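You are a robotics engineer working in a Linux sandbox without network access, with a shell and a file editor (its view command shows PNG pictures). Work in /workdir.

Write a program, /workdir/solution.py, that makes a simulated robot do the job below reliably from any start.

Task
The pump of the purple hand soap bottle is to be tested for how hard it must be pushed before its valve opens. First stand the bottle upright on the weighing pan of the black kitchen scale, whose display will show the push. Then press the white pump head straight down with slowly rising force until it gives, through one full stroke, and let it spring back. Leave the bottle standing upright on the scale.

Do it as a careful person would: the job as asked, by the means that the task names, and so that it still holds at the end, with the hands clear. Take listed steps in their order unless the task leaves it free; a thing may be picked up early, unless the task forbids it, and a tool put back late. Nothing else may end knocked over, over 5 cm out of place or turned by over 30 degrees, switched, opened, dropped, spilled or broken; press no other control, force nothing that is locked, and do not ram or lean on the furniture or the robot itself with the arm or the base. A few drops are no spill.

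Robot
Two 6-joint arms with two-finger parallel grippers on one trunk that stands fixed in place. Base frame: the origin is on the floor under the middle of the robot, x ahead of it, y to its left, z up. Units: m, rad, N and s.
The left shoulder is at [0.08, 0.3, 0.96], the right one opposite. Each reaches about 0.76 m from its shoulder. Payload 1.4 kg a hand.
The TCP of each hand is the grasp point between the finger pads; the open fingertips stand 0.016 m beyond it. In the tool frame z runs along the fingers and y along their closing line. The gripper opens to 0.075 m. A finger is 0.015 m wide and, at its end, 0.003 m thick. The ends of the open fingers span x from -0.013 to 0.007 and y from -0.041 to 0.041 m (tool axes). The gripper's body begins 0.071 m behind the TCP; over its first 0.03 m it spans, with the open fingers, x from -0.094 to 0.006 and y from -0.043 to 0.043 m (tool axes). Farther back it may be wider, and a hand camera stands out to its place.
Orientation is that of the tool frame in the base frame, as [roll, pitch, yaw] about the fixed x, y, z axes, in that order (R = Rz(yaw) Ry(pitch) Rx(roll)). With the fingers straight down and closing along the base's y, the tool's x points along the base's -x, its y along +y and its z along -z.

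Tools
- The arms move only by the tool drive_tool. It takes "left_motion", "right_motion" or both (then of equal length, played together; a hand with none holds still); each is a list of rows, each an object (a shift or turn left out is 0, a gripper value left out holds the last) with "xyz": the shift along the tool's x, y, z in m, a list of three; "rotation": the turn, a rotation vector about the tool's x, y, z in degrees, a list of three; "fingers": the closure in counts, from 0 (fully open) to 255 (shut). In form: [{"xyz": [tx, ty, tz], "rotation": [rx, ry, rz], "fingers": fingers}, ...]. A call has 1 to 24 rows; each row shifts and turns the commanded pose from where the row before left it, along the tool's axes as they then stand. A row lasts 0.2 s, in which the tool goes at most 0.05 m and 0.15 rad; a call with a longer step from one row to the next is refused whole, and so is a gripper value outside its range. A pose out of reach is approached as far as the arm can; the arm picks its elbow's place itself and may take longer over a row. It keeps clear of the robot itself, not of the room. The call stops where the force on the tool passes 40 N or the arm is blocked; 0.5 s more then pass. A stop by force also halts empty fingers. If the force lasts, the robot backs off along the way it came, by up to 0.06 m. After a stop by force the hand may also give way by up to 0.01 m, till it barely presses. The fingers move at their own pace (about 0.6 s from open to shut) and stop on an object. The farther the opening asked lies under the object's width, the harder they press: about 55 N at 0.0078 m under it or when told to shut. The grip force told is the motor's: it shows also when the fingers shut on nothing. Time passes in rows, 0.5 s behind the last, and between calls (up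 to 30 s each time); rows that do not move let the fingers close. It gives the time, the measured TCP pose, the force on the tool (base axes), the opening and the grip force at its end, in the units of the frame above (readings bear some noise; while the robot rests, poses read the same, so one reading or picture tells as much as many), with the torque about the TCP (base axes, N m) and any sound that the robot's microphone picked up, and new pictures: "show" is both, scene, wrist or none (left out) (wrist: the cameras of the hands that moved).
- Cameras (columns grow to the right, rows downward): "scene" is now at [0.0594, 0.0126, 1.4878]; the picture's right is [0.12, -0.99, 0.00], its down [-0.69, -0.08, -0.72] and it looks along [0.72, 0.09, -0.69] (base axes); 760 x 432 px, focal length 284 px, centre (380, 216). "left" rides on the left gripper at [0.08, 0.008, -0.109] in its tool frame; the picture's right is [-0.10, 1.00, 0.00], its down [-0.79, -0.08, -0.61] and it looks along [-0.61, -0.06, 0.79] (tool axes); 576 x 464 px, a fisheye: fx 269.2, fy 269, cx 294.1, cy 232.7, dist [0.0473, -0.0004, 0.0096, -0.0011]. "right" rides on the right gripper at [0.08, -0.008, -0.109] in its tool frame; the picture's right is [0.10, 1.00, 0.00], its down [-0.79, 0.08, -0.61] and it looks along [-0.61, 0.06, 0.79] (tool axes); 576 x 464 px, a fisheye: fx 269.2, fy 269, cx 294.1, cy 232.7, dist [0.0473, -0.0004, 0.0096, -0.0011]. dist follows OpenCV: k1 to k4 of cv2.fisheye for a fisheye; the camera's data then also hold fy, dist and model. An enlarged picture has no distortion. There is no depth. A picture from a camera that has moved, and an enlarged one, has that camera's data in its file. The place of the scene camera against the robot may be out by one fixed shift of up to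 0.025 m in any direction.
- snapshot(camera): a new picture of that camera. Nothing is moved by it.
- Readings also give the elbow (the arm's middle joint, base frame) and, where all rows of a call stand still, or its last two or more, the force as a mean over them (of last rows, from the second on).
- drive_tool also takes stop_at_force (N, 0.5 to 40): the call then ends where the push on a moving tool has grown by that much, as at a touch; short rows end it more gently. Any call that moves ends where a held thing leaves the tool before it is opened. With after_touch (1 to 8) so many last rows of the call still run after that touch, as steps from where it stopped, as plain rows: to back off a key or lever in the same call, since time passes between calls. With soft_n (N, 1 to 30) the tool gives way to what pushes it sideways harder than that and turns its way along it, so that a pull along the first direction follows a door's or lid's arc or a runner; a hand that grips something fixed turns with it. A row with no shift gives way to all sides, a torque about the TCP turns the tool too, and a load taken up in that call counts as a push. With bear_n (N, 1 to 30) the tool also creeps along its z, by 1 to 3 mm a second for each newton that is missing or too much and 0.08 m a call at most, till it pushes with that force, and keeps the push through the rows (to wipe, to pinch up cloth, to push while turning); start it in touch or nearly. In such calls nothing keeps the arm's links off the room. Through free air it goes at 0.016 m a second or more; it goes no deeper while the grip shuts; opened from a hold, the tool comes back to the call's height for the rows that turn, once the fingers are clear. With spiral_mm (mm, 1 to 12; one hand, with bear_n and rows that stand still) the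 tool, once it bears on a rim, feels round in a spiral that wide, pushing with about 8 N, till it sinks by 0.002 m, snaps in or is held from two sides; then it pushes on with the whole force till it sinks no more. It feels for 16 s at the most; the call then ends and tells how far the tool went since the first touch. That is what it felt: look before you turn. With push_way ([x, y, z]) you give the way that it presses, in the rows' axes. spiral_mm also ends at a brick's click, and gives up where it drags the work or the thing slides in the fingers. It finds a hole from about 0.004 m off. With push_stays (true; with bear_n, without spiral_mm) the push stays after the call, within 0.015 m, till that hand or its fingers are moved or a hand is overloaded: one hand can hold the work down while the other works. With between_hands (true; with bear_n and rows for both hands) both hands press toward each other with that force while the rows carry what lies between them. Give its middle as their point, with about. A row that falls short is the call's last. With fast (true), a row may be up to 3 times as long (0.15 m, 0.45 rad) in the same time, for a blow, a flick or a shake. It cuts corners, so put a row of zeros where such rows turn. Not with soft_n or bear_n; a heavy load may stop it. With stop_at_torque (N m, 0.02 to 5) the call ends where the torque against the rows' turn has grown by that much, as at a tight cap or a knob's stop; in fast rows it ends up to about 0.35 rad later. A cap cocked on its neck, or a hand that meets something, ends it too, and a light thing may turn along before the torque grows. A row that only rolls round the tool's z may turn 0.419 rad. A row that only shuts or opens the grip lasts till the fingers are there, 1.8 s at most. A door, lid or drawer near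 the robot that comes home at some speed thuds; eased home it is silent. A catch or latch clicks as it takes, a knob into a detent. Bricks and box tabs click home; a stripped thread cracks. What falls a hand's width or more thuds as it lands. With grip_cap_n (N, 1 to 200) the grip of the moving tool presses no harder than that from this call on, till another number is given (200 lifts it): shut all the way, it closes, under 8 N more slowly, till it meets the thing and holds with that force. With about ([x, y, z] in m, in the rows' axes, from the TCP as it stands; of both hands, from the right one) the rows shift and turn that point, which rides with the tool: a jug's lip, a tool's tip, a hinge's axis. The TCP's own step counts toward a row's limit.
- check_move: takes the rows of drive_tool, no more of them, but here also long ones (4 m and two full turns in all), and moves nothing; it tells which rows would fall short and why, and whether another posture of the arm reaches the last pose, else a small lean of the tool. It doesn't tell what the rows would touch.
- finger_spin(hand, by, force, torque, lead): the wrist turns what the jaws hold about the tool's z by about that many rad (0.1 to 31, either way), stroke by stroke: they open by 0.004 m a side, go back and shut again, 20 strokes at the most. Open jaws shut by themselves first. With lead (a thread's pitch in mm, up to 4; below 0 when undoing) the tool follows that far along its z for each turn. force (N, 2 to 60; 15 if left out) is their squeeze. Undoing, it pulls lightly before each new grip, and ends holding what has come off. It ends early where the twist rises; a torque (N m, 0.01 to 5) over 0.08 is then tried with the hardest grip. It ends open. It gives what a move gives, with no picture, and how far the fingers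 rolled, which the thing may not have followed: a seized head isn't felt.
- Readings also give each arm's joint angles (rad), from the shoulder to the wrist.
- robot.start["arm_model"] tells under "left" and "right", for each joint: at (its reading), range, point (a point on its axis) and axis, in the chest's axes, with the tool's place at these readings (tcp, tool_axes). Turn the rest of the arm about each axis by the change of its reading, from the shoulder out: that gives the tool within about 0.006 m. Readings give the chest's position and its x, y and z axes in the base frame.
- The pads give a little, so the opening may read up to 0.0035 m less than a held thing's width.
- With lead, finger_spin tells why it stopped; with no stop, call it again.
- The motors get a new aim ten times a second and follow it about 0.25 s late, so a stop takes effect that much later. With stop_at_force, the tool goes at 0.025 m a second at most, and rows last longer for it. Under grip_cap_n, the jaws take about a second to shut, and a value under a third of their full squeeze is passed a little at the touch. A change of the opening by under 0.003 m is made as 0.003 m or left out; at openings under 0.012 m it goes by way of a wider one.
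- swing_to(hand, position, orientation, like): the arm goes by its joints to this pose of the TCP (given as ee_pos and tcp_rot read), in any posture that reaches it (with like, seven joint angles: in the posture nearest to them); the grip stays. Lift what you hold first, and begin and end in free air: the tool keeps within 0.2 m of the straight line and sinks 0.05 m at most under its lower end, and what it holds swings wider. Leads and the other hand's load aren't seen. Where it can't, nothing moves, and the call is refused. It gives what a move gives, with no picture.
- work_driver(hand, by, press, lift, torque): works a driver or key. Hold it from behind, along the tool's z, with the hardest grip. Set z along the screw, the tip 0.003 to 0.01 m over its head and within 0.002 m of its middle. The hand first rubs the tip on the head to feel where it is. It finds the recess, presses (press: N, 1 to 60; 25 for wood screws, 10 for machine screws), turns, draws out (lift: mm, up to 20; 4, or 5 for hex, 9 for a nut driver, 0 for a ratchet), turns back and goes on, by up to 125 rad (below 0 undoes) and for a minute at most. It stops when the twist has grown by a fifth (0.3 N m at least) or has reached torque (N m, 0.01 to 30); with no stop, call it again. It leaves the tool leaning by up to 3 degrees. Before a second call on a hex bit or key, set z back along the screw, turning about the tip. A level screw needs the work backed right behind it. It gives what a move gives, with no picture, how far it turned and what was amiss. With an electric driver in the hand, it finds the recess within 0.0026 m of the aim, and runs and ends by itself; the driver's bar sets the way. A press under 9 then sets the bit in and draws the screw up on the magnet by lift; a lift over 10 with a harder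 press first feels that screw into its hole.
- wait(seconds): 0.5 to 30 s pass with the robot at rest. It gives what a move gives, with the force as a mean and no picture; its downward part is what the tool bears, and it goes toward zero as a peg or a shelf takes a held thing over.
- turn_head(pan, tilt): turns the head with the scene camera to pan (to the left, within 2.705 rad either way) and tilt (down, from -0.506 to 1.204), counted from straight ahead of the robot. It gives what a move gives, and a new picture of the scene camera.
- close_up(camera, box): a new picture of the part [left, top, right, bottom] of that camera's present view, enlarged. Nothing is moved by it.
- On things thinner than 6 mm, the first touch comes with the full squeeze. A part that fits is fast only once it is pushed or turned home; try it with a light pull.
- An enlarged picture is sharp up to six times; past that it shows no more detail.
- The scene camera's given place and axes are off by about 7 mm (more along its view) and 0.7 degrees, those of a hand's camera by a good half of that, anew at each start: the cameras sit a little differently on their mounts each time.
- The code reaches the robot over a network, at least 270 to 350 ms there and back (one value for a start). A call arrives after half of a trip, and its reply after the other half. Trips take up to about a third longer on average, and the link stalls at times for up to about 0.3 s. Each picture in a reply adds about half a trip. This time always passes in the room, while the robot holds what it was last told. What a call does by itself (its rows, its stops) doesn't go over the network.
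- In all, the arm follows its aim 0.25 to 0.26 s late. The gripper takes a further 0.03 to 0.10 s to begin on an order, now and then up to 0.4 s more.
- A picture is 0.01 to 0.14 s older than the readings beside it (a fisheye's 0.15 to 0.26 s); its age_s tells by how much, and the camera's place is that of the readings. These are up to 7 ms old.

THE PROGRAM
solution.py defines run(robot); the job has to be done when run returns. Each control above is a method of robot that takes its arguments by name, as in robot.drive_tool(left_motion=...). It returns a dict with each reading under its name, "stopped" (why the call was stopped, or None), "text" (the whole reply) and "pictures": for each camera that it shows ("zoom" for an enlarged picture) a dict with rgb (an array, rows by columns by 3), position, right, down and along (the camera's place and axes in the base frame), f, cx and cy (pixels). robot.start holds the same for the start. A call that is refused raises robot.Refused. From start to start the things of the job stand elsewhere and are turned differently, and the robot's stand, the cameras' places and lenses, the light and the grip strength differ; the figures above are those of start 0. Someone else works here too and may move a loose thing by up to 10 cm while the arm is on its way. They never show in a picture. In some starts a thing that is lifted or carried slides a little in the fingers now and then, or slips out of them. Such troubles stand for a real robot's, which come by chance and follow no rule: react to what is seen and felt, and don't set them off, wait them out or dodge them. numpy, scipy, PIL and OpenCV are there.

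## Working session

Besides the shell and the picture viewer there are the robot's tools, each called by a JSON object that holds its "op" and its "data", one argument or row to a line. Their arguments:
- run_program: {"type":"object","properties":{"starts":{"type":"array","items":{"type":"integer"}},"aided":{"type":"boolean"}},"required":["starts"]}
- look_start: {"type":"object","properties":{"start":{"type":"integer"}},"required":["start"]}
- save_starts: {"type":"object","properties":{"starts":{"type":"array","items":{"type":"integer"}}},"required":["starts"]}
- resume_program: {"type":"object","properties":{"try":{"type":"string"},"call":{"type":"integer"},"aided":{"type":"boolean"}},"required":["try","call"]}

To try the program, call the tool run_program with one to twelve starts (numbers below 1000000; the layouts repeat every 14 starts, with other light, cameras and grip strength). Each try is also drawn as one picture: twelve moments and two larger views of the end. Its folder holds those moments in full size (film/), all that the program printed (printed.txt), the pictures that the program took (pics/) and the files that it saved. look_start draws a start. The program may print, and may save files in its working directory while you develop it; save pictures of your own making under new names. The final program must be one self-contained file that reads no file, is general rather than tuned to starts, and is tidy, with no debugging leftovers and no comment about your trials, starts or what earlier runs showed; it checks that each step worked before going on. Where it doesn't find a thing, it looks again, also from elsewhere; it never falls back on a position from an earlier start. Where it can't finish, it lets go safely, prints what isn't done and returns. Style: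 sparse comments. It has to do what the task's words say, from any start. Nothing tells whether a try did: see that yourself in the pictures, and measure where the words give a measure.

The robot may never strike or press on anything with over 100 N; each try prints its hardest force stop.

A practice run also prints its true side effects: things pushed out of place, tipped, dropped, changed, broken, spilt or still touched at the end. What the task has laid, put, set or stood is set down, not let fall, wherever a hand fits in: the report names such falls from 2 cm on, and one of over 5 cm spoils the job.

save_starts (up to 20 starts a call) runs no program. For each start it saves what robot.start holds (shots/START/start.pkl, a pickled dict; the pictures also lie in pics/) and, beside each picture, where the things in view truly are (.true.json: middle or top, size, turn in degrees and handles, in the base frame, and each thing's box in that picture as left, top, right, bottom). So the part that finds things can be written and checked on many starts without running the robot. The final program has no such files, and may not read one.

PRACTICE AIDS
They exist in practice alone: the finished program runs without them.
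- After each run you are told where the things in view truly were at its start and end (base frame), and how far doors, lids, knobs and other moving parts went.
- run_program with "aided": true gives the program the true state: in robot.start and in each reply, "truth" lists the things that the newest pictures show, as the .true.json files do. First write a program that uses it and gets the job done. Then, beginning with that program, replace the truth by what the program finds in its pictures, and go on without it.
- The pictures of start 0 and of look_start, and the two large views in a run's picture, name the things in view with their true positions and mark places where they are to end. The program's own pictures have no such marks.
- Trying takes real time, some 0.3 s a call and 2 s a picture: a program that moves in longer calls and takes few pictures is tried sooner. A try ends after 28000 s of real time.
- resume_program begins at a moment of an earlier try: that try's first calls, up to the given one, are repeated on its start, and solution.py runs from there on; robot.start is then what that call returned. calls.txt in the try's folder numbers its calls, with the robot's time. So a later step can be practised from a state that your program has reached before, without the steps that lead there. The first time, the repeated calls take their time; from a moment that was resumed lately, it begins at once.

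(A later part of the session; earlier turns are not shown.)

View /workdir/dev/slides.png

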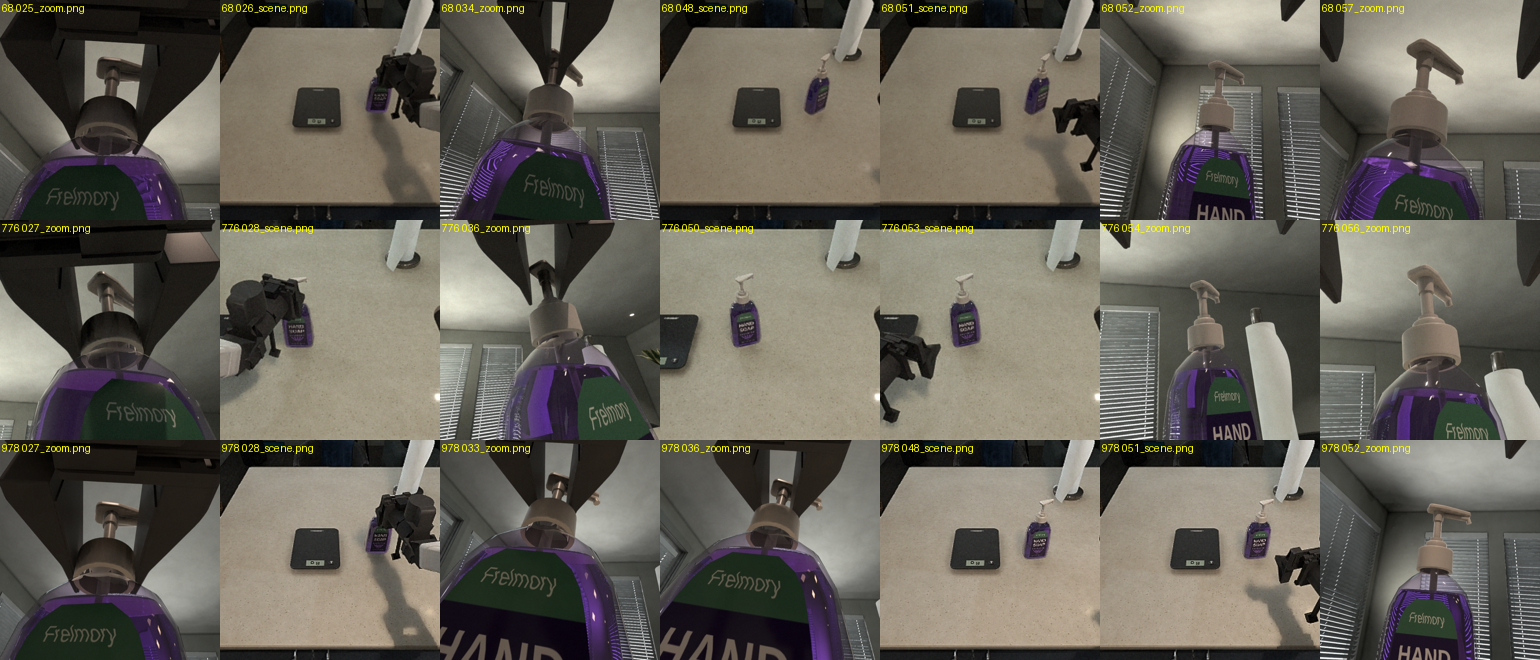

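{"op": "run_program", "data": {
  "starts": [2001,3002,4003,5004,6005,7006,8007,9008,10010,20011,30012,40013]
}}

```text
start 2001: the program ran to its end; ended at 184 s after 136 calls; force stops 0; side effects: none; picture: runs/046_start2001/film.png
truly, at the start (base frame, m): hand soap bottle middle [0.667, -0.18, 0.997], turned -90.0 degrees; kitchen scale pan top [0.685, 0.04, 0.932], turned -90.0 degrees; soap pump middle [0.67, -0.188, 1.121], slid to -0.0 (shut 0.0, open 0.013); disposal switch middle [0.318, -0.47, 0.78], turned to -6.0 degrees (shut -6.0, open 6.0); kitchen scale tare button middle [0.581, -0.015, 0.933], slid to -0.0 (shut 0.0, open 0.002)
truly, at the end (base frame, m): hand soap bottle middle [0.69, 0.045, 1.015], turned -72.0 degrees; kitchen scale pan top [0.685, 0.04, 0.932], turned -90.0 degrees; soap pump middle [0.695, 0.039, 1.139], slid to -0.0 (shut 0.0, open 0.013); disposal switch middle [0.318, -0.47, 0.78], turned to -6.0 degrees (shut -6.0, open 6.0); spray button middle [0.664, -0.683, 1.156], slid to -0.0 (shut 0.0, open 0.003)
truly, parts that move: soap pump slides from 0 (shut) to 13 (open) mm: -0 at the start, -0 to 13 on the way, -0 at the end; disposal switch turns from -6 (shut) to 6 (open) degrees: -6 at the start, -6 to -6 on the way, -6 at the end; kitchen scale tare button slides from 0 (shut) to 2 (open) mm: -0 at the start, -0 to -0 on the way, -0 at the end; spray button slides from 0 (shut) to 3 (open) mm: -0 at the start, -0 to -0 on the way, -0 at the end
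Done

start 3002: the program ran to its end; ended at 227 s after 165 calls; force stops 0; side effects: none; picture: runs/046_start3002/film.png
truly, at the start (base frame, m): hand soap bottle middle [0.6, 0.097, 0.997], turned -90.0 degrees; kitchen scale pan top [0.618, 0.317, 0.932], turned -90.0 degrees; soap pump middle [0.603, 0.089, 1.121], slid to -0.0 (shut 0.0, open 0.013); kitchen scale tare button middle [0.514, 0.262, 0.933], slid to -0.0 (shut 0.0, open 0.002); disposal switch middle [0.318, -0.37, 0.78], turned to -6.0 degrees (shut -6.0, open 6.0); kitchen scale middle [0.6, 0.317, 0.923], turned -90.0 degrees; soap pump collar middle [0.6, 0.097, 1.009], turned -90.0 degrees
truly, at the end (base frame, m): hand soap bottle middle [0.624, 0.312, 1.015], turned -25.0 degrees; kitchen scale pan top [0.618, 0.317, 0.932], turned -90.0 degrees; soap pump middle [0.632, 0.312, 1.139], slid to -0.0 (shut 0.0, open 0.013); kitchen scale tare button middle [0.514, 0.262, 0.933], slid to -0.0 (shut 0.0, open 0.002); soap pump collar middle [0.624, 0.312, 1.027], turned -25.0 degrees; disposal switch middle [0.318, -0.37, 0.78], turned to -6.0 degrees (shut -6.0, open 6.0); kitchen scale middle [0.6, 0.317, 0.923], turned -90.0 degrees; spray button middle [0.664, -0.583, 1.156], slid to -0.0 (shut 0.0, open 0.003); spray head middle [0.683, -0.594, 1.15], slid to -0.0 (shut 0.0, open 0.07)
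truly, parts that move: soap pump slides from 0 (shut) to 13 (open) mm: -0 at the start, -0 to 13 on the way, -0 at the end; kitchen scale tare button slides from 0 (shut) to 2 (open) mm: -0 at the start, -0 to -0 on the way, -0 at the end; disposal switch turns from -6 (shut) to 6 (open) degrees: -6 at the start, -6 to -6 on the way, -6 at the end; spray button slides from 0 (shut) to 3 (open) mm: -0 at the start, -0 to -0 on the way, -0 at the end; spray head slides from 0 (shut) to 70 (open) mm: -0 at the start, -0 to -0 on the way, -0 at the end
Done

start 4003: the program ran to its end; ended at 176 s after 133 calls; force stops 0; side effects: none; picture: runs/046_start4003/film.png
truly, at the start (base frame, m): hand soap bottle middle [0.667, -0.18, 0.997], turned -90.0 degrees; kitchen scale pan top [0.685, 0.04, 0.932], turned -90.0 degrees; soap pump middle [0.67, -0.188, 1.121], slid to -0.0 (shut 0.0, open 0.013); disposal switch middle [0.318, -0.47, 0.78], turned to -6.0 degrees (shut -6.0, open 6.0); kitchen scale tare button middle [0.581, -0.015, 0.933], slid to -0.0 (shut 0.0, open 0.002)
truly, at the end (base frame, m): hand soap bottle middle [0.686, 0.044, 1.015], turned -72.0 degrees; kitchen scale pan top [0.685, 0.04, 0.932], turned -90.0 degrees; soap pump middle [0.691, 0.038, 1.139], slid to -0.0 (shut 0.0, open 0.013); disposal switch middle [0.318, -0.47, 0.78], turned to -6.0 degrees (shut -6.0, open 6.0); spray button middle [0.664, -0.683, 1.156], slid to -0.0 (shut 0.0, open 0.003)
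truly, parts that move: soap pump slides from 0 (shut) to 13 (open) mm: -0 at the start, -0 to 13 on the way, -0 at the end; disposal switch turns from -6 (shut) to 6 (open) degrees: -6 at the start, -6 to -6 on the way, -6 at the end; kitchen scale tare button slides from 0 (shut) to 2 (open) mm: -0 at the start, -0 to -0 on the way, -0 at the end; spray button slides from 0 (shut) to 3 (open) mm: -0 at the start, -0 to -0 on the way, -0 at the end
Done

start 5004: the program ran to its end; ended at 181 s after 136 calls; force stops 0; side effects: none; picture: runs/046_start5004/film.png
truly, at the start (base frame, m): hand soap bottle middle [0.6, 0.097, 0.997], turned -90.0 degrees; kitchen scale pan top [0.618, 0.317, 0.932], turned -90.0 degrees; soap pump middle [0.603, 0.089, 1.121], slid to -0.0 (shut 0.0, open 0.013); kitchen scale tare button middle [0.514, 0.262, 0.933], slid to -0.0 (shut 0.0, open 0.002); disposal switch middle [0.318, -0.37, 0.78], turned to -6.0 degrees (shut -6.0, open 6.0); kitchen scale middle [0.6, 0.317, 0.923], turned -90.0 degrees; soap pump collar middle [0.6, 0.097, 1.009], turned -90.0 degrees
truly, at the end (base frame, m): hand soap bottle middle [0.625, 0.314, 1.015], turned -67.0 degrees; kitchen scale pan top [0.618, 0.317, 0.932], turned -90.0 degrees; soap pump middle [0.631, 0.308, 1.139], slid to -0.0 (shut 0.0, open 0.013); kitchen scale tare button middle [0.514, 0.262, 0.933], slid to -0.0 (shut 0.0, open 0.002); soap pump collar middle [0.625, 0.314, 1.027], turned -67.0 degrees; disposal switch middle [0.318, -0.37, 0.78], turned to -6.0 degrees (shut -6.0, open 6.0); kitchen scale middle [0.6, 0.317, 0.923], turned -90.0 degrees; spray button middle [0.664, -0.583, 1.156], slid to -0.0 (shut 0.0, open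 0.003); spray head middle [0.683, -0.594, 1.15], slid to -0.0 (shut 0.0, open 0.07)
truly, parts that move: soap pump slides from 0 (shut) to 13 (open) mm: -0 at the start, -0 to 13 on the way, -0 at the end; kitchen scale tare button slides from 0 (shut) to 2 (open) mm: -0 at the start, -0 to -0 on the way, -0 at the end; disposal switch turns from -6 (shut) to 6 (open) degrees: -6 at the start, -6 to -6 on the way, -6 at the end; spray button slides from 0 (shut) to 3 (open) mm: -0 at the start, -0 to -0 on the way, -0 at the end; spray head slides from 0 (shut) to 70 (open) mm: -0 at the start, -0 to -0 on the way, -0 at the end
Done

start 6005: the program ran to its end; ended at 189 s after 138 calls; force stops 0; side effects: none; picture: runs/046_start6005/film.png
truly, at the start (base frame, m): hand soap bottle middle [0.667, -0.18, 0.997], turned -90.0 degrees; kitchen scale pan top [0.685, 0.04, 0.932], turned -90.0 degrees; soap pump middle [0.67, -0.188, 1.121], slid to -0.0 (shut 0.0, open 0.013); disposal switch middle [0.318, -0.47, 0.78], turned to -6.0 degrees (shut -6.0, open 6.0); kitchen scale tare button middle [0.581, -0.015, 0.933], slid to -0.0 (shut 0.0, open 0.002)
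truly, at the end (base frame, m): hand soap bottle middle [0.688, 0.046, 1.015], turned -72.0 degrees; kitchen scale pan top [0.685, 0.04, 0.932], turned -90.0 degrees; soap pump middle [0.693, 0.039, 1.139], slid to -0.0 (shut 0.0, open 0.013); disposal switch middle [0.318, -0.47, 0.78], turned to -6.0 degrees (shut -6.0, open 6.0); spray button middle [0.664, -0.683, 1.156], slid to -0.0 (shut 0.0, open 0.003)
truly, parts that move: soap pump slides from 0 (shut) to 13 (open) mm: -0 at the start, -0 to 13 on the way, -0 at the end; disposal switch turns from -6 (shut) to 6 (open) degrees: -6 at the start, -6 to -6 on the way, -6 at the end; kitchen scale tare button slides from 0 (shut) to 2 (open) mm: -0 at the start, -0 to -0 on the way, -0 at the end; spray button slides from 0 (shut) to 3 (open) mm: -0 at the start, -0 to -0 on the way, -0 at the end
Done

start 7006: the program ran to its end; ended at 165 s after 129 calls; force stops 0; side effects: none; picture: runs/046_start7006/film.png
truly, at the start (base frame, m): hand soap bottle middle [0.6, 0.097, 0.997], turned -90.0 degrees; kitchen scale pan top [0.618, 0.317, 0.932], turned -90.0 degrees; soap pump middle [0.603, 0.089, 1.121], slid to -0.0 (shut 0.0, open 0.013); kitchen scale tare button middle [0.514, 0.262, 0.933], slid to -0.0 (shut 0.0, open 0.002); disposal switch middle [0.318, -0.37, 0.78], turned to -6.0 degrees (shut -6.0, open 6.0); kitchen scale middle [0.6, 0.317, 0.923], turned -90.0 degrees; soap pump collar middle [0.6, 0.097, 1.009], turned -90.0 degrees
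truly, at the end (base frame, m): hand soap bottle middle [0.622, 0.312, 1.015], turned -68.0 degrees; kitchen scale pan top [0.618, 0.317, 0.932], turned -90.0 degrees; soap pump middle [0.628, 0.306, 1.139], slid to -0.0 (shut 0.0, open 0.013); kitchen scale tare button middle [0.514, 0.262, 0.933], slid to -0.0 (shut 0.0, open 0.002); soap pump collar middle [0.622, 0.312, 1.027], turned -68.0 degrees; disposal switch middle [0.318, -0.37, 0.78], turned to -6.0 degrees (shut -6.0, open 6.0); kitchen scale middle [0.6, 0.317, 0.923], turned -90.0 degrees; spray button middle [0.664, -0.583, 1.156], slid to -0.0 (shut 0.0, open 0.003); spray head middle [0.683, -0.594, 1.15], slid to -0.0 (shut 0.0, open 0.07)
truly, parts that move: soap pump slides from 0 (shut) to 13 (open) mm: -0 at the start, -0 to 13 on the way, -0 at the end; kitchen scale tare button slides from 0 (shut) to 2 (open) mm: -0 at the start, -0 to -0 on the way, -0 at the end; disposal switch turns from -6 (shut) to 6 (open) degrees: -6 at the start, -6 to -6 on the way, -6 at the end; spray button slides from 0 (shut) to 3 (open) mm: -0 at the start, -0 to -0 on the way, -0 at the end; spray head slides from 0 (shut) to 70 (open) mm: -0 at the start, -0 to -0 on the way, -0 at the end
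Done

start 8007: the program ran to its end; ended at 183 s after 134 calls; force stops 0; side effects: none; picture: runs/046_start8007/film.png
truly, at the start (base frame, m): hand soap bottle middle [0.667, -0.18, 0.997], turned -90.0 degrees; kitchen scale pan top [0.685, 0.04, 0.932], turned -90.0 degrees; soap pump middle [0.67, -0.188, 1.121], slid to -0.0 (shut 0.0, open 0.013); disposal switch middle [0.318, -0.47, 0.78], turned to -6.0 degrees (shut -6.0, open 6.0); kitchen scale tare button middle [0.581, -0.015, 0.933], slid to -0.0 (shut 0.0, open 0.002)
truly, at the end (base frame, m): hand soap bottle middle [0.684, 0.04, 1.015], turned -73.0 degrees; kitchen scale pan top [0.685, 0.04, 0.932], turned -90.0 degrees; soap pump middle [0.689, 0.033, 1.139], slid to -0.0 (shut 0.0, open 0.013); disposal switch middle [0.318, -0.47, 0.78], turned to -6.0 degrees (shut -6.0, open 6.0); spray button middle [0.664, -0.683, 1.156], slid to -0.0 (shut 0.0, open 0.003)
truly, parts that move: soap pump slides from 0 (shut) to 13 (open) mm: -0 at the start, -0 to 13 on the way, -0 at the end; disposal switch turns from -6 (shut) to 6 (open) degrees: -6 at the start, -6 to -6 on the way, -6 at the end; kitchen scale tare button slides from 0 (shut) to 2 (open) mm: -0 at the start, -0 to -0 on the way, -0 at the end; spray button slides from 0 (shut) to 3 (open) mm: -0 at the start, -0 to -0 on the way, -0 at the end
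Done

start 9008: the program ran to its end; ended at 199 s after 152 calls; force stops 0; side effects: none; picture: runs/046_start9008/film.png
truly, at the start (base frame, m): hand soap bottle middle [0.6, 0.097, 0.997], turned -90.0 degrees; kitchen scale pan top [0.618, 0.317, 0.932], turned -90.0 degrees; soap pump middle [0.603, 0.089, 1.121], slid to -0.0 (shut 0.0, open 0.013); kitchen scale tare button middle [0.514, 0.262, 0.933], slid to -0.0 (shut 0.0, open 0.002); disposal switch middle [0.318, -0.37, 0.78], turned to -6.0 degrees (shut -6.0, open 6.0); kitchen scale middle [0.6, 0.317, 0.923], turned -90.0 degrees; soap pump collar middle [0.6, 0.097, 1.009], turned -90.0 degrees
truly, at the end (base frame, m): hand soap bottle middle [0.624, 0.318, 1.015], turned -21.0 degrees; kitchen scale pan top [0.618, 0.317, 0.932], turned -90.0 degrees; soap pump middle [0.632, 0.318, 1.139], slid to -0.0 (shut 0.0, open 0.013); kitchen scale tare button middle [0.514, 0.262, 0.933], slid to -0.0 (shut 0.0, open 0.002); soap pump collar middle [0.624, 0.318, 1.027], turned -21.0 degrees; disposal switch middle [0.318, -0.37, 0.78], turned to -6.0 degrees (shut -6.0, open 6.0); kitchen scale middle [0.6, 0.317, 0.923], turned -90.0 degrees; spray button middle [0.664, -0.583, 1.156], slid to -0.0 (shut 0.0, open 0.003); spray head middle [0.683, -0.594, 1.15], slid to -0.0 (shut 0.0, open 0.07)
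truly, parts that move: soap pump slides from 0 (shut) to 13 (open) mm: -0 at the start, -0 to 13 on the way, -0 at the end; kitchen scale tare button slides from 0 (shut) to 2 (open) mm: -0 at the start, -0 to -0 on the way, -0 at the end; disposal switch turns from -6 (shut) to 6 (open) degrees: -6 at the start, -6 to -6 on the way, -6 at the end; spray button slides from 0 (shut) to 3 (open) mm: -0 at the start, -0 to -0 on the way, -0 at the end; spray head slides from 0 (shut) to 70 (open) mm: -0 at the start, -0 to -0 on the way, -0 at the end
Done

start 10010: the program ran to its end; ended at 178 s after 130 calls; force stops 0; side effects: none; picture: runs/046_start10010/film.png
truly, at the start (base frame, m): hand soap bottle middle [0.6, -0.145, 0.997], turned -90.0 degrees; kitchen scale pan top [0.618, 0.075, 0.932], turned -90.0 degrees; soap pump middle [0.603, -0.153, 1.121], slid to -0.0 (shut 0.0, open 0.013); disposal switch middle [0.318, -0.32, 0.78], turned to -6.0 degrees (shut -6.0, open 6.0); kitchen scale tare button middle [0.514, 0.02, 0.933], slid to -0.0 (shut 0.0, open 0.002); kitchen scale middle [0.6, 0.075, 0.923], turned -90.0 degrees; spray button middle [0.664, -0.533, 1.156], slid to -0.0 (shut 0.0, open 0.003)
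truly, at the end (base frame, m): hand soap bottle middle [0.618, 0.077, 1.015], turned -72.0 degrees; kitchen scale pan top [0.618, 0.075, 0.932], turned -90.0 degrees; soap pump middle [0.623, 0.07, 1.139], slid to -0.0 (shut 0.0, open 0.013); disposal switch middle [0.318, -0.32, 0.78], turned to -6.0 degrees (shut -6.0, open 6.0); spray button middle [0.664, -0.533, 1.156], slid to -0.0 (shut 0.0, open 0.003); spray head middle [0.683, -0.544, 1.15], slid to -0.0 (shut 0.0, open 0.07)
truly, parts that move: soap pump slides from 0 (shut) to 13 (open) mm: -0 at the start, -0 to 13 on the way, -0 at the end; disposal switch turns from -6 (shut) to 6 (open) degrees: -6 at the start, -6 to -6 on the way, -6 at the end; kitchen scale tare button slides from 0 (shut) to 2 (open) mm: -0 at the start, -0 to -0 on the way, -0 at the end; spray button slides from 0 (shut) to 3 (open) mm: -0 at the start, -0 to -0 on the way, -0 at the end; spray head slides from 0 (shut) to 70 (open) mm: -0 at the start, -0 to -0 on the way, -0 at the end
Done

start 20011: the program ran to its end; ended at 178 s after 127 calls; force stops 0; side effects: none; picture: runs/046_start20011/film.png
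truly, at the start (base frame, m): hand soap bottle middle [0.542, -0.13, 0.997], turned -90.0 degrees; kitchen scale pan top [0.56, 0.09, 0.932], turned -90.0 degrees; soap pump middle [0.545, -0.138, 1.121], slid to -0.0 (shut 0.0, open 0.013); disposal switch middle [0.368, -0.42, 0.78], turned to -6.0 degrees (shut -6.0, open 6.0); kitchen scale tare button middle [0.456, 0.035, 0.933], slid to -0.0 (shut 0.0, open 0.002); kitchen scale middle [0.542, 0.09, 0.923], turned -90.0 degrees; left base unit door middle [0.384, 0.281, 0.521], turned to 0.0 degrees (shut 0.0, open 108.0); soap pump collar middle [0.542, -0.13, 1.009], turned -90.0 degrees
truly, at the end (base frame, m): hand soap bottle middle [0.567, 0.096, 1.015], turned -68.0 degrees; kitchen scale pan top [0.56, 0.09, 0.932], turned -90.0 degrees; soap pump middle [0.572, 0.09, 1.139], slid to -0.0 (shut 0.0, open 0.013); disposal switch middle [0.368, -0.42, 0.78], turned to -6.0 degrees (shut -6.0, open 6.0); soap pump collar middle [0.567, 0.096, 1.027], turned -68.0 degrees
truly, parts that move: soap pump slides from 0 (shut) to 13 (open) mm: -0 at the start, -0 to 13 on the way, -0 at the end; disposal switch turns from -6 (shut) to 6 (open) degrees: -6 at the start, -6 to -6 on the way, -6 at the end; kitchen scale tare button slides from 0 (shut) to 2 (open) mm: -0 at the start, -0 to -0 on the way, -0 at the end; left base unit door turns from 0 (shut) to 108 (open) degrees: 0 at the start, 0 to 0 on the way, 0 at the end
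Done

start 30012: the program ran to its end; ended at 164 s after 132 calls; force stops 0; side effects: none; picture: runs/046_start30012/film.png
truly, at the start (base frame, m): hand soap bottle middle [0.6, 0.052, 0.997], turned -90.0 degrees; kitchen scale pan top [0.618, 0.272, 0.932], turned -90.0 degrees; soap pump middle [0.603, 0.044, 1.121], slid to -0.0 (shut 0.0, open 0.013); kitchen scale tare button middle [0.514, 0.217, 0.933], slid to -0.0 (shut 0.0, open 0.002); disposal switch middle [0.318, -0.42, 0.78], turned to -6.0 degrees (shut -6.0, open 6.0); kitchen scale middle [0.6, 0.272, 0.923], turned -90.0 degrees; soap pump collar middle [0.6, 0.052, 1.009], turned -90.0 degrees
truly, at the end (base frame, m): hand soap bottle middle [0.616, 0.269, 1.015], turned -69.0 degrees; kitchen scale pan top [0.618, 0.272, 0.932], turned -90.0 degrees; soap pump middle [0.621, 0.263, 1.139], slid to -0.0 (shut 0.0, open 0.013); soap pump collar middle [0.616, 0.269, 1.027], turned -69.0 degrees; kitchen scale tare button middle [0.514, 0.217, 0.933], slid to -0.0 (shut 0.0, open 0.002); disposal switch middle [0.318, -0.42, 0.78], turned to -6.0 degrees (shut -6.0, open 6.0); kitchen scale middle [0.6, 0.272, 0.923], turned -90.0 degrees; spray button middle [0.664, -0.633, 1.156], slid to -0.0 (shut 0.0, open 0.003)
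truly, parts that move: soap pump slides from 0 (shut) to 13 (open) mm: -0 at the start, -0 to 13 on the way, -0 at the end; kitchen scale tare button slides from 0 (shut) to 2 (open) mm: -0 at the start, -0 to -0 on the way, -0 at the end; disposal switch turns from -6 (shut) to 6 (open) degrees: -6 at the start, -6 to -6 on the way, -6 at the end; spray button slides from 0 (shut) to 3 (open) mm: -0 at the start, -0 to -0 on the way, -0 at the end
Done

start 40013: the program ran to its end; ended at 220 s after 162 calls; force stops 0; side effects: none; picture: runs/046_start40013/film.png
truly, at the start (base frame, m): hand soap bottle middle [0.712, -0.08, 0.997], turned -90.0 degrees; kitchen scale pan top [0.73, 0.14, 0.932], turned -90.0 degrees; soap pump middle [0.715, -0.088, 1.121], slid to -0.0 (shut 0.0, open 0.013); disposal switch middle [0.368, -0.37, 0.78], turned to -6.0 degrees (shut -6.0, open 6.0); left base unit door middle [0.384, 0.331, 0.521], turned to 0.0 degrees (shut 0.0, open 108.0); kitchen scale tare button middle [0.626, 0.085, 0.933], slid to -0.0 (shut 0.0, open 0.002)
truly, at the end (base frame, m): hand soap bottle middle [0.727, 0.138, 1.015], turned -68.0 degrees; kitchen scale pan top [0.73, 0.14, 0.932], turned -90.0 degrees; soap pump middle [0.732, 0.132, 1.139], slid to -0.0 (shut 0.0, open 0.013); disposal switch middle [0.368, -0.37, 0.78], turned to -6.0 degrees (shut -6.0, open 6.0)
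truly, parts that move: soap pump slides from 0 (shut) to 13 (open) mm: -0 at the start, -0 to 13 on the way, -0 at the end; disposal switch turns from -6 (shut) to 6 (open) degrees: -6 at the start, -6 to -6 on the way, -6 at the end; left base unit door turns from 0 (shut) to 108 (open) degrees: 0 at the start, 0 to 0 on the way, 0 at the end; kitchen scale tare button slides from 0 (shut) to 2 (open) mm: -0 at the start, -0 to -0 on the way, -0 at the end
Done
```

```bash
cd /workdir && md5sum solution.py dev/final_a.py && ls runs | tail -40 && grep -c turn_head runs/04[456]_*/calls.txt
```

```text
89e39445ead4035250bef9c6d12a1261  solution.py
89e39445ead4035250bef9c6d12a1261  dev/final_a.py
043_start36
043_start38
043_start39
043_start45
044_start56
044_start57
044_start58
044_start59
044_start60
044_start61
044_start62
044_start63
044_start64
044_start65
044_start66
044_start67
045_start1079
045_start170
045_start271
045_start372
045_start473
045_start574
045_start675
045_start68
045_start69
045_start776
045_start877
045_start978
046_start10010
046_start2001
046_start20011
046_start30012
046_start3002
046_start40013
046_start4003
046_start5004
046_start6005
046_start7006
046_start8007
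046_start9008
runs/044_start56/calls.txt:3
runs/044_start57/calls.txt:4
runs/044_start58/calls.txt:3
runs/044_start59/calls.txt:3
runs/044_start60/calls.txt:3
runs/044_start61/calls.txt:3
runs/044_start62/calls.txt:3
runs/044_start63/calls.txt:4
runs/044_start64/calls.txt:3
runs/044_start65/calls.txt:3
runs/044_start66/calls.txt:3
runs/044_start67/calls.txt:3
runs/045_start1079/calls.txt:4
runs/045_start170/calls.txt:3
runs/045_start271/calls.txt:3
runs/045_start372/calls.txt:3
runs/045_start473/calls.txt:3
runs/045_start574/calls.txt:3
runs/045_start675/calls.txt:3
runs/045_start68/calls.txt:4
runs/045_start69/calls.txt:3
runs/045_start776/calls.txt:5
runs/045_start877/calls.txt:3
runs/045_start978/calls.txt:4
runs/046_start10010/calls.txt:3
runs/046_start2001/calls.txt:3
runs/046_start20011/calls.txt:3
runs/046_start30012/calls.txt:3
runs/046_start3002/calls.txt:4
runs/046_start40013/calls.txt:4
runs/046_start4003/calls.txt:3
runs/046_start5004/calls.txt:3
runs/046_start6005/calls.txt:3
runs/046_start7006/calls.txt:3
runs/046_start8007/calls.txt:3
runs/046_start9008/calls.txt:4
```

```bash
cd /workdir && for s in 046_start3002 046_start9008; do echo == $s; cat runs/$s/printed.txt; ls runs/$s/pics | grep png | tr '\n' ' '; echo; cut -c1-140 runs/$s/calls.txt | sed -n 1,90p; done
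```

```text
== 046_start3002
Done
000_left.png 000_right.png 000_scene.png 007_scene.png 008_left.png 011_scene.png 012_zoom.png 014_zoom.png 017_zoom.png 020_zoom.png 023_zoom.png 026_zoom.png 028_scene.png 036_zoom.png 050_scene.png 053_scene.png 054_zoom.png 056_zoom.png 060_zoom.png 062_zoom.png 065_zoom.png 068_zoom.png 069_scene.png 079_zoom.png 086_scene.png 099_scene.png 101_scene.png 102_zoom.png 109_zoom.png 111_zoom.png 114_zoom.png 116_zoom.png 120_zoom.png 126_zoom.png 130_zoom.png 135_zoom.png 139_zoom.png 144_zoom.png 148_zoom.png 153_zoom.png 157_zoom.png 161_zoom.png 166_zoom.png 185_zoom.png 186_zoom.png 191_scene.png 
1 0.9 s swing_to
2 6.2 s drive_tool
3 7.3 s swing_to
4 12.6 s drive_tool
5 13.9 s turn_head
6 16.4 s snapshot
7 20.0 s drive_tool
8 20.5 s snapshot
9 21.3 s close_up
10 25.0 s drive_tool
11 25.3 s close_up
12 27.9 s drive_tool
13 28.2 s close_up
14 30.3 s drive_tool
15 31.6 s drive_tool
16 31.9 s close_up
17 34.0 s drive_tool
18 34.4 s close_up
19 36.3 s drive_tool
20 38.6 s drive_tool
21 39.1 s close_up
22 40.6 s snapshot
23 41.9 s swing_to
24 43.0 s swing_to
25 44.1 s swing_to
26 45.2 s swing_to
27 46.3 s swing_to
28 48.2 s wait
29 48.6 s close_up
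30 50.6 s swing_to
31 51.8 s swing_to
32 52.9 s swing_to
33 53.9 s swing_to
34 55.1 s swing_to
35 56.6 s drive_tool
36 59.2 s drive_tool
37 60.3 s swing_to
38 64.2 s drive_tool
39 65.4 s drive_tool
40 66.7 s turn_head
41 72.5 s drive_tool
42 72.8 s snapshot
43 73.7 s close_up
44 76.9 s drive_tool
45 77.3 s close_up
46 79.8 s drive_tool
47 81.1 s drive_tool
48 81.5 s close_up
49 83.5 s drive_tool
50 83.9 s close_up
51 86.1 s drive_tool
52 86.4 s close_up
53 88.3 s drive_tool
54 90.6 s drive_tool
55 91.0 s close_up
56 92.3 s snapshot
57 93.6 s swing_to
58 94.7 s swing_to
59 95.8 s swing_to
60 97.0 s swing_to
61 98.3 s swing_to
62 99.5 s swing_to
63 100.6 s swing_to
64 101.7 s swing_to
65 102.0 s close_up
66 104.0 s swing_to
67 105.2 s swing_to
68 106.4 s swing_to
69 107.5 s swing_to
70 108.5 s swing_to
71 109.0 s snapshot
72 110.3 s swing_to
73 111.4 s swing_to
74 112.5 s swing_to
75 113.6 s swing_to
76 114.6 s swing_to
77 116.4 s drive_tool
78 119.1 s drive_tool
79 120.2 s swing_to
80 123.3 s drive_tool
81 124.4 s drive_tool
82 125.8 s turn_head
83 130.6 s drive_tool
84 131.0 s snapshot
85 131.6 s close_up
86 135.4 s drive_tool
87 138.2 s drive_tool
88 139.5 s drive_tool
89 140.8 s drive_tool
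90 142.1 s drive_tool
== 046_start9008
Done
000_left.png 000_right.png 000_scene.png 007_scene.png 008_left.png 011_scene.png 012_zoom.png 014_zoom.png 018_zoom.png 020_zoom.png 023_zoom.png 026_zoom.png 027_scene.png 034_zoom.png 045_scene.png 048_scene.png 049_zoom.png 051_zoom.png 054_zoom.png 056_zoom.png 058_zoom.png 062_zoom.png 063_scene.png 073_zoom.png 080_scene.png 093_scene.png 095_scene.png 096_zoom.png 100_zoom.png 102_zoom.png 105_zoom.png 108_zoom.png 110_zoom.png 115_zoom.png 120_zoom.png 124_zoom.png 129_zoom.png 133_zoom.png 138_zoom.png 142_zoom.png 147_zoom.png 151_zoom.png 169_zoom.png 170_zoom.png 176_scene.png 
1 0.9 s swing_to
2 6.1 s drive_tool
3 7.2 s swing_to
4 12.4 s drive_tool
5 13.9 s turn_head
6 16.4 s snapshot
7 20.1 s drive_tool
8 20.4 s snapshot
9 21.1 s close_up
10 24.5 s drive_tool
11 24.8 s close_up
12 27.3 s drive_tool
13 28.5 s drive_tool
14 28.8 s close_up
15 30.8 s drive_tool
16 31.2 s close_up
17 33.2 s drive_tool
18 33.5 s close_up
19 35.3 s drive_tool
20 37.5 s drive_tool
21 37.8 s close_up
22 39.0 s snapshot
23 40.2 s swing_to
24 41.2 s swing_to
25 42.3 s swing_to
26 43.3 s swing_to
27 45.1 s wait
28 45.4 s close_up
29 47.4 s swing_to
30 48.4 s swing_to
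31 49.4 s swing_to
32 50.8 s drive_tool
33 53.4 s drive_tool
34 54.4 s swing_to
35 58.2 s drive_tool
36 59.2 s drive_tool
37 60.5 s turn_head
38 66.1 s drive_tool
39 66.4 s snapshot
40 67.1 s close_up
41 70.4 s drive_tool
42 70.7 s close_up
43 73.0 s drive_tool
44 73.3 s close_up
45 75.3 s drive_tool
46 75.7 s close_up
47 77.7 s drive_tool
48 78.0 s close_up
49 79.8 s drive_tool
50 82.0 s drive_tool
51 82.3 s close_up
52 83.5 s snapshot
53 84.8 s swing_to
54 85.8 s swing_to
55 86.8 s swing_to
56 87.8 s swing_to
57 88.9 s swing_to
58 89.9 s swing_to
59 91.0 s swing_to
60 92.0 s swing_to
61 92.3 s close_up
62 94.2 s swing_to
63 95.2 s swing_to
64 96.3 s swing_to
65 97.3 s swing_to
66 98.3 s swing_to
67 98.7 s snapshot
68 99.9 s swing_to
69 100.9 s swing_to
70 102.0 s swing_to
71 103.0 s swing_to
72 104.0 s swing_to
73 105.2 s drive_tool
74 107.8 s drive_tool
75 108.8 s swing_to
76 111.9 s drive_tool
77 112.9 s drive_tool
78 114.2 s turn_head
79 118.7 s drive_tool
80 119.1 s snapshot
81 119.7 s close_up
82 123.1 s drive_tool
83 125.7 s drive_tool
84 126.0 s close_up
85 128.5 s drive_tool
86 128.7 s close_up
87 130.8 s drive_tool
88 132.0 s drive_tool
89 132.3 s close_up
90 134.3 s drive_tool
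```

```bash
cd /workdir && python3 - <<'E'
from PIL import Image, ImageDraw
rows=[("046_start3002",["026_zoom","036_zoom","050_scene","054_zoom","079_zoom"]),("046_start9008",["026_zoom","034_zoom","045_scene","049_zoom","073_zoom"])]
W,H=380,340
im=Image.new("RGB",(W*5,H*2),"white")
d=ImageDraw.Draw(im)
for r,(s,ps) in enumerate(rows):
    for c,p in enumerate(ps):
        i=Image.open(f"runs/{s}/pics/{p}.png").convert("RGB"); i.thumbnail((W,H-14))
        im.paste(i,(c*W,r*H+14)); d.text((c*W+2,r*H+1),f"{s} {p}",fill="black")
im.save("dev/slides2.png")
E
```

```text
(no output)
```

View /workdir/dev/slides2.png

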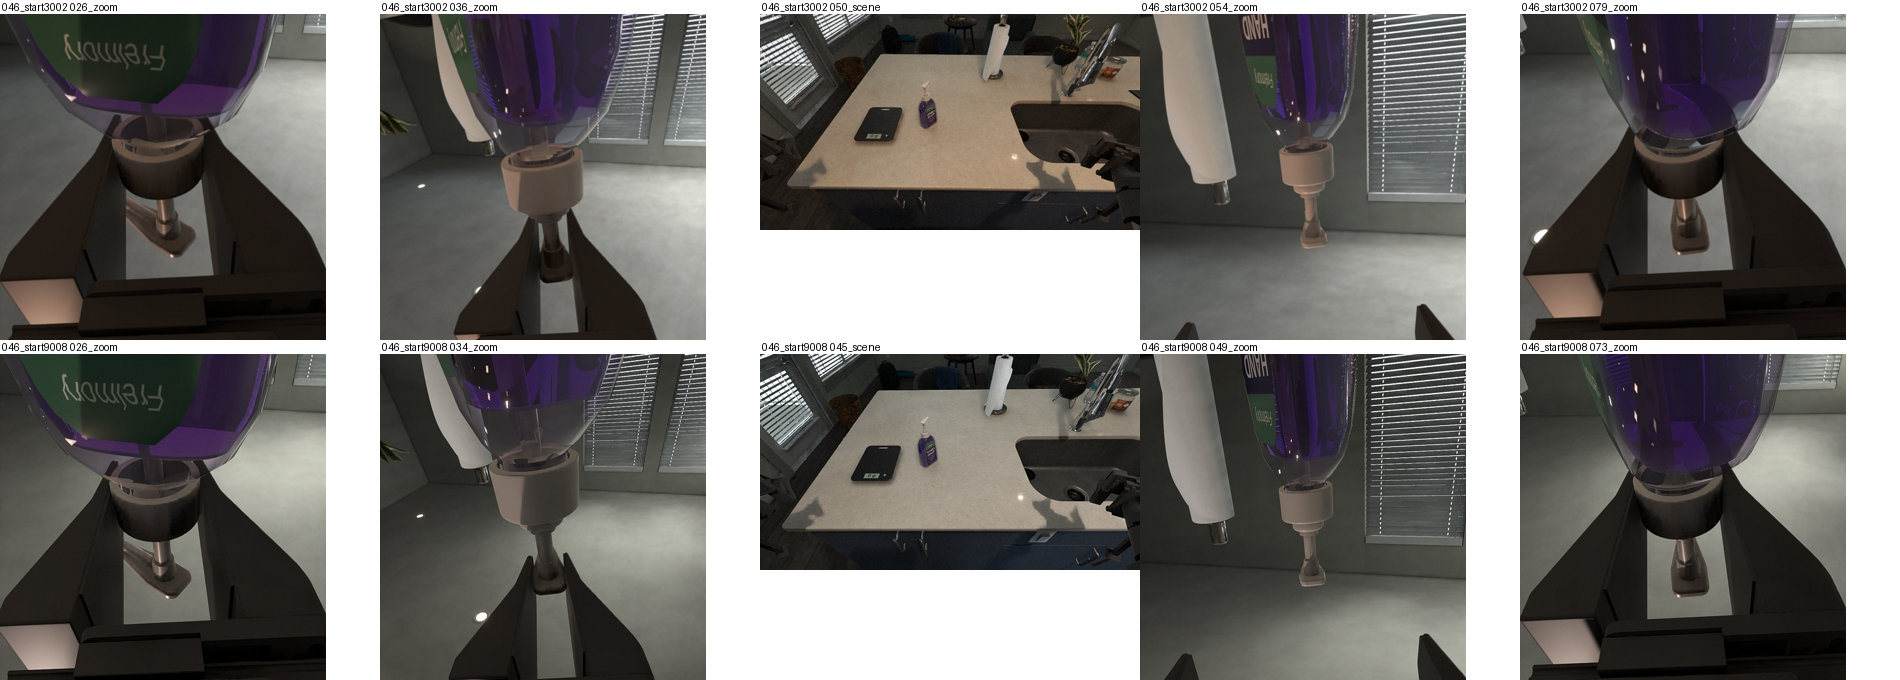

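```bash
cd /workdir && python3 - <<'E'
from PIL import Image, ImageDraw
import glob,os
rows=["044_start57","044_start63","045_start1079","046_start40013"]
W,H=190,205
N=10
im=Image.new("RGB",(W*N,H*2*len(rows)),"white")
d=ImageDraw.Draw(im)
for r,s in enumerate(rows):
    ps=sorted(glob.glob(f"runs/{s}/pics/*.png"))
    ps=[p for p in ps if not os.path.basename(p).startswith("000")][6:6+2*N]
    for c,p in enumerate(ps):
        i=Image.open(p).convert("RGB"); i.thumbnail((W,H-14))
        x,y=(c%N)*W,(2*r+c//N)*H
        im.paste(i,(x,y+14)); d.text((x+2,y+1),f"{s[4:]} {os.path.basename(p)[:-4]}",fill="black")
im.save("dev/handovers.png")
E
cat runs/04[456]_*/printed.txt | sort | uniq -c; python3 -m py_compile solution.py && echo compiles; grep -nE "open\(|truth|pickle|imwrite|\.save\(" solution.py
```

```text
     36 Done
      1 Trouble: the left arm was stopped: stopped (left hand): the held thing left the tool; the commanded pose is now the measured one
compiles
```

View /workdir/dev/handovers.png

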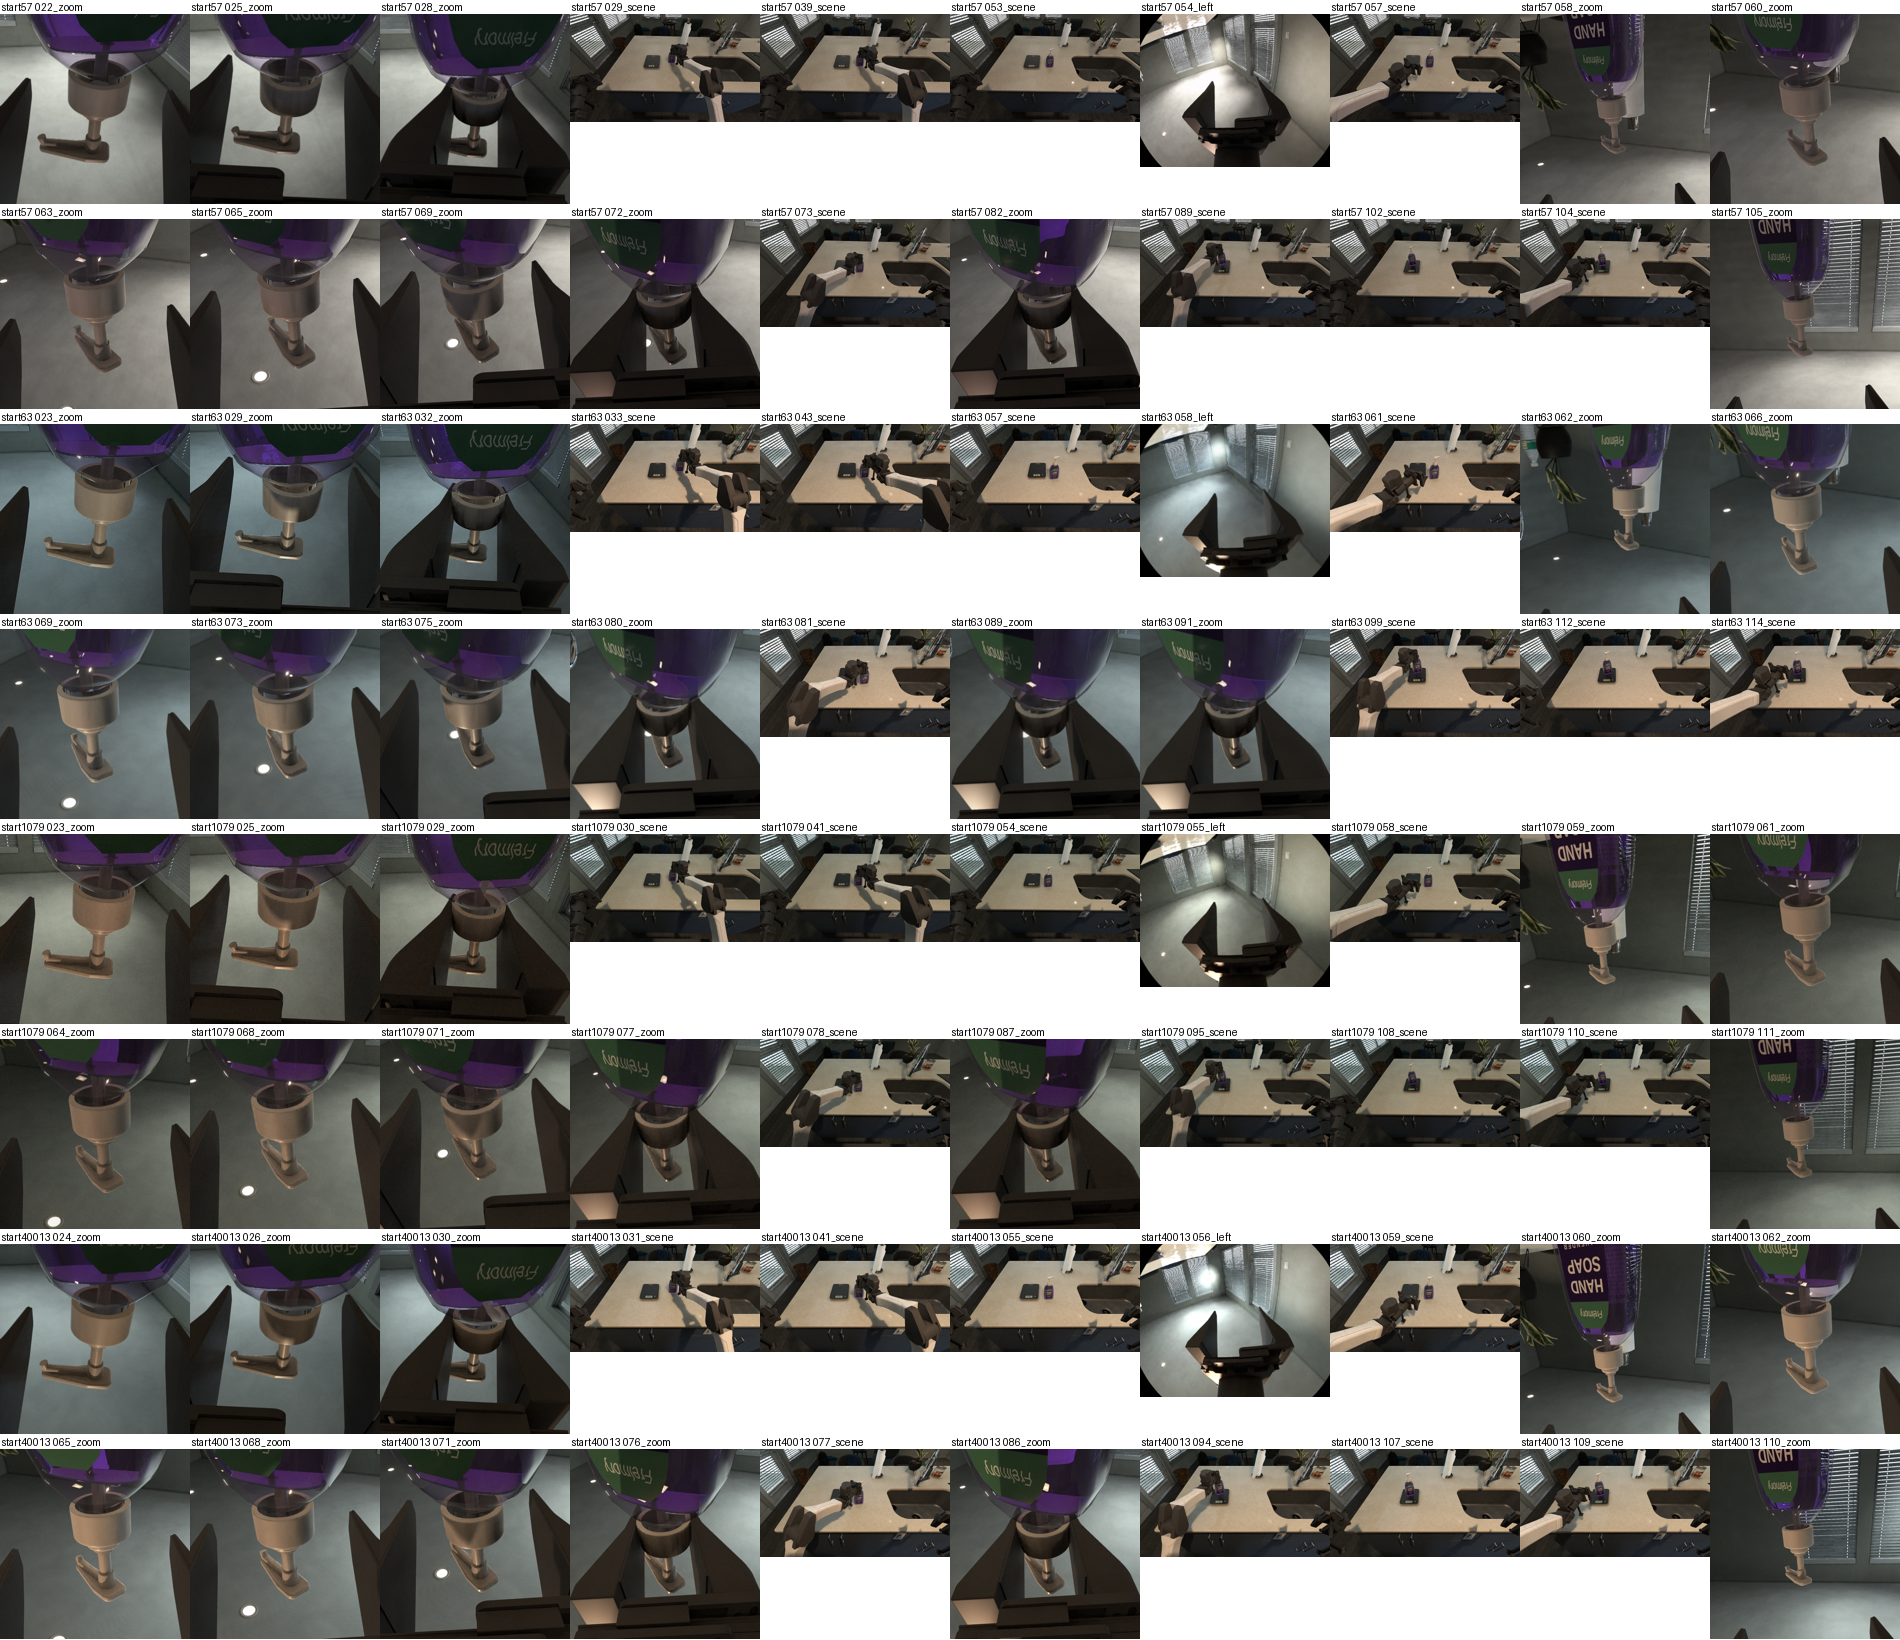

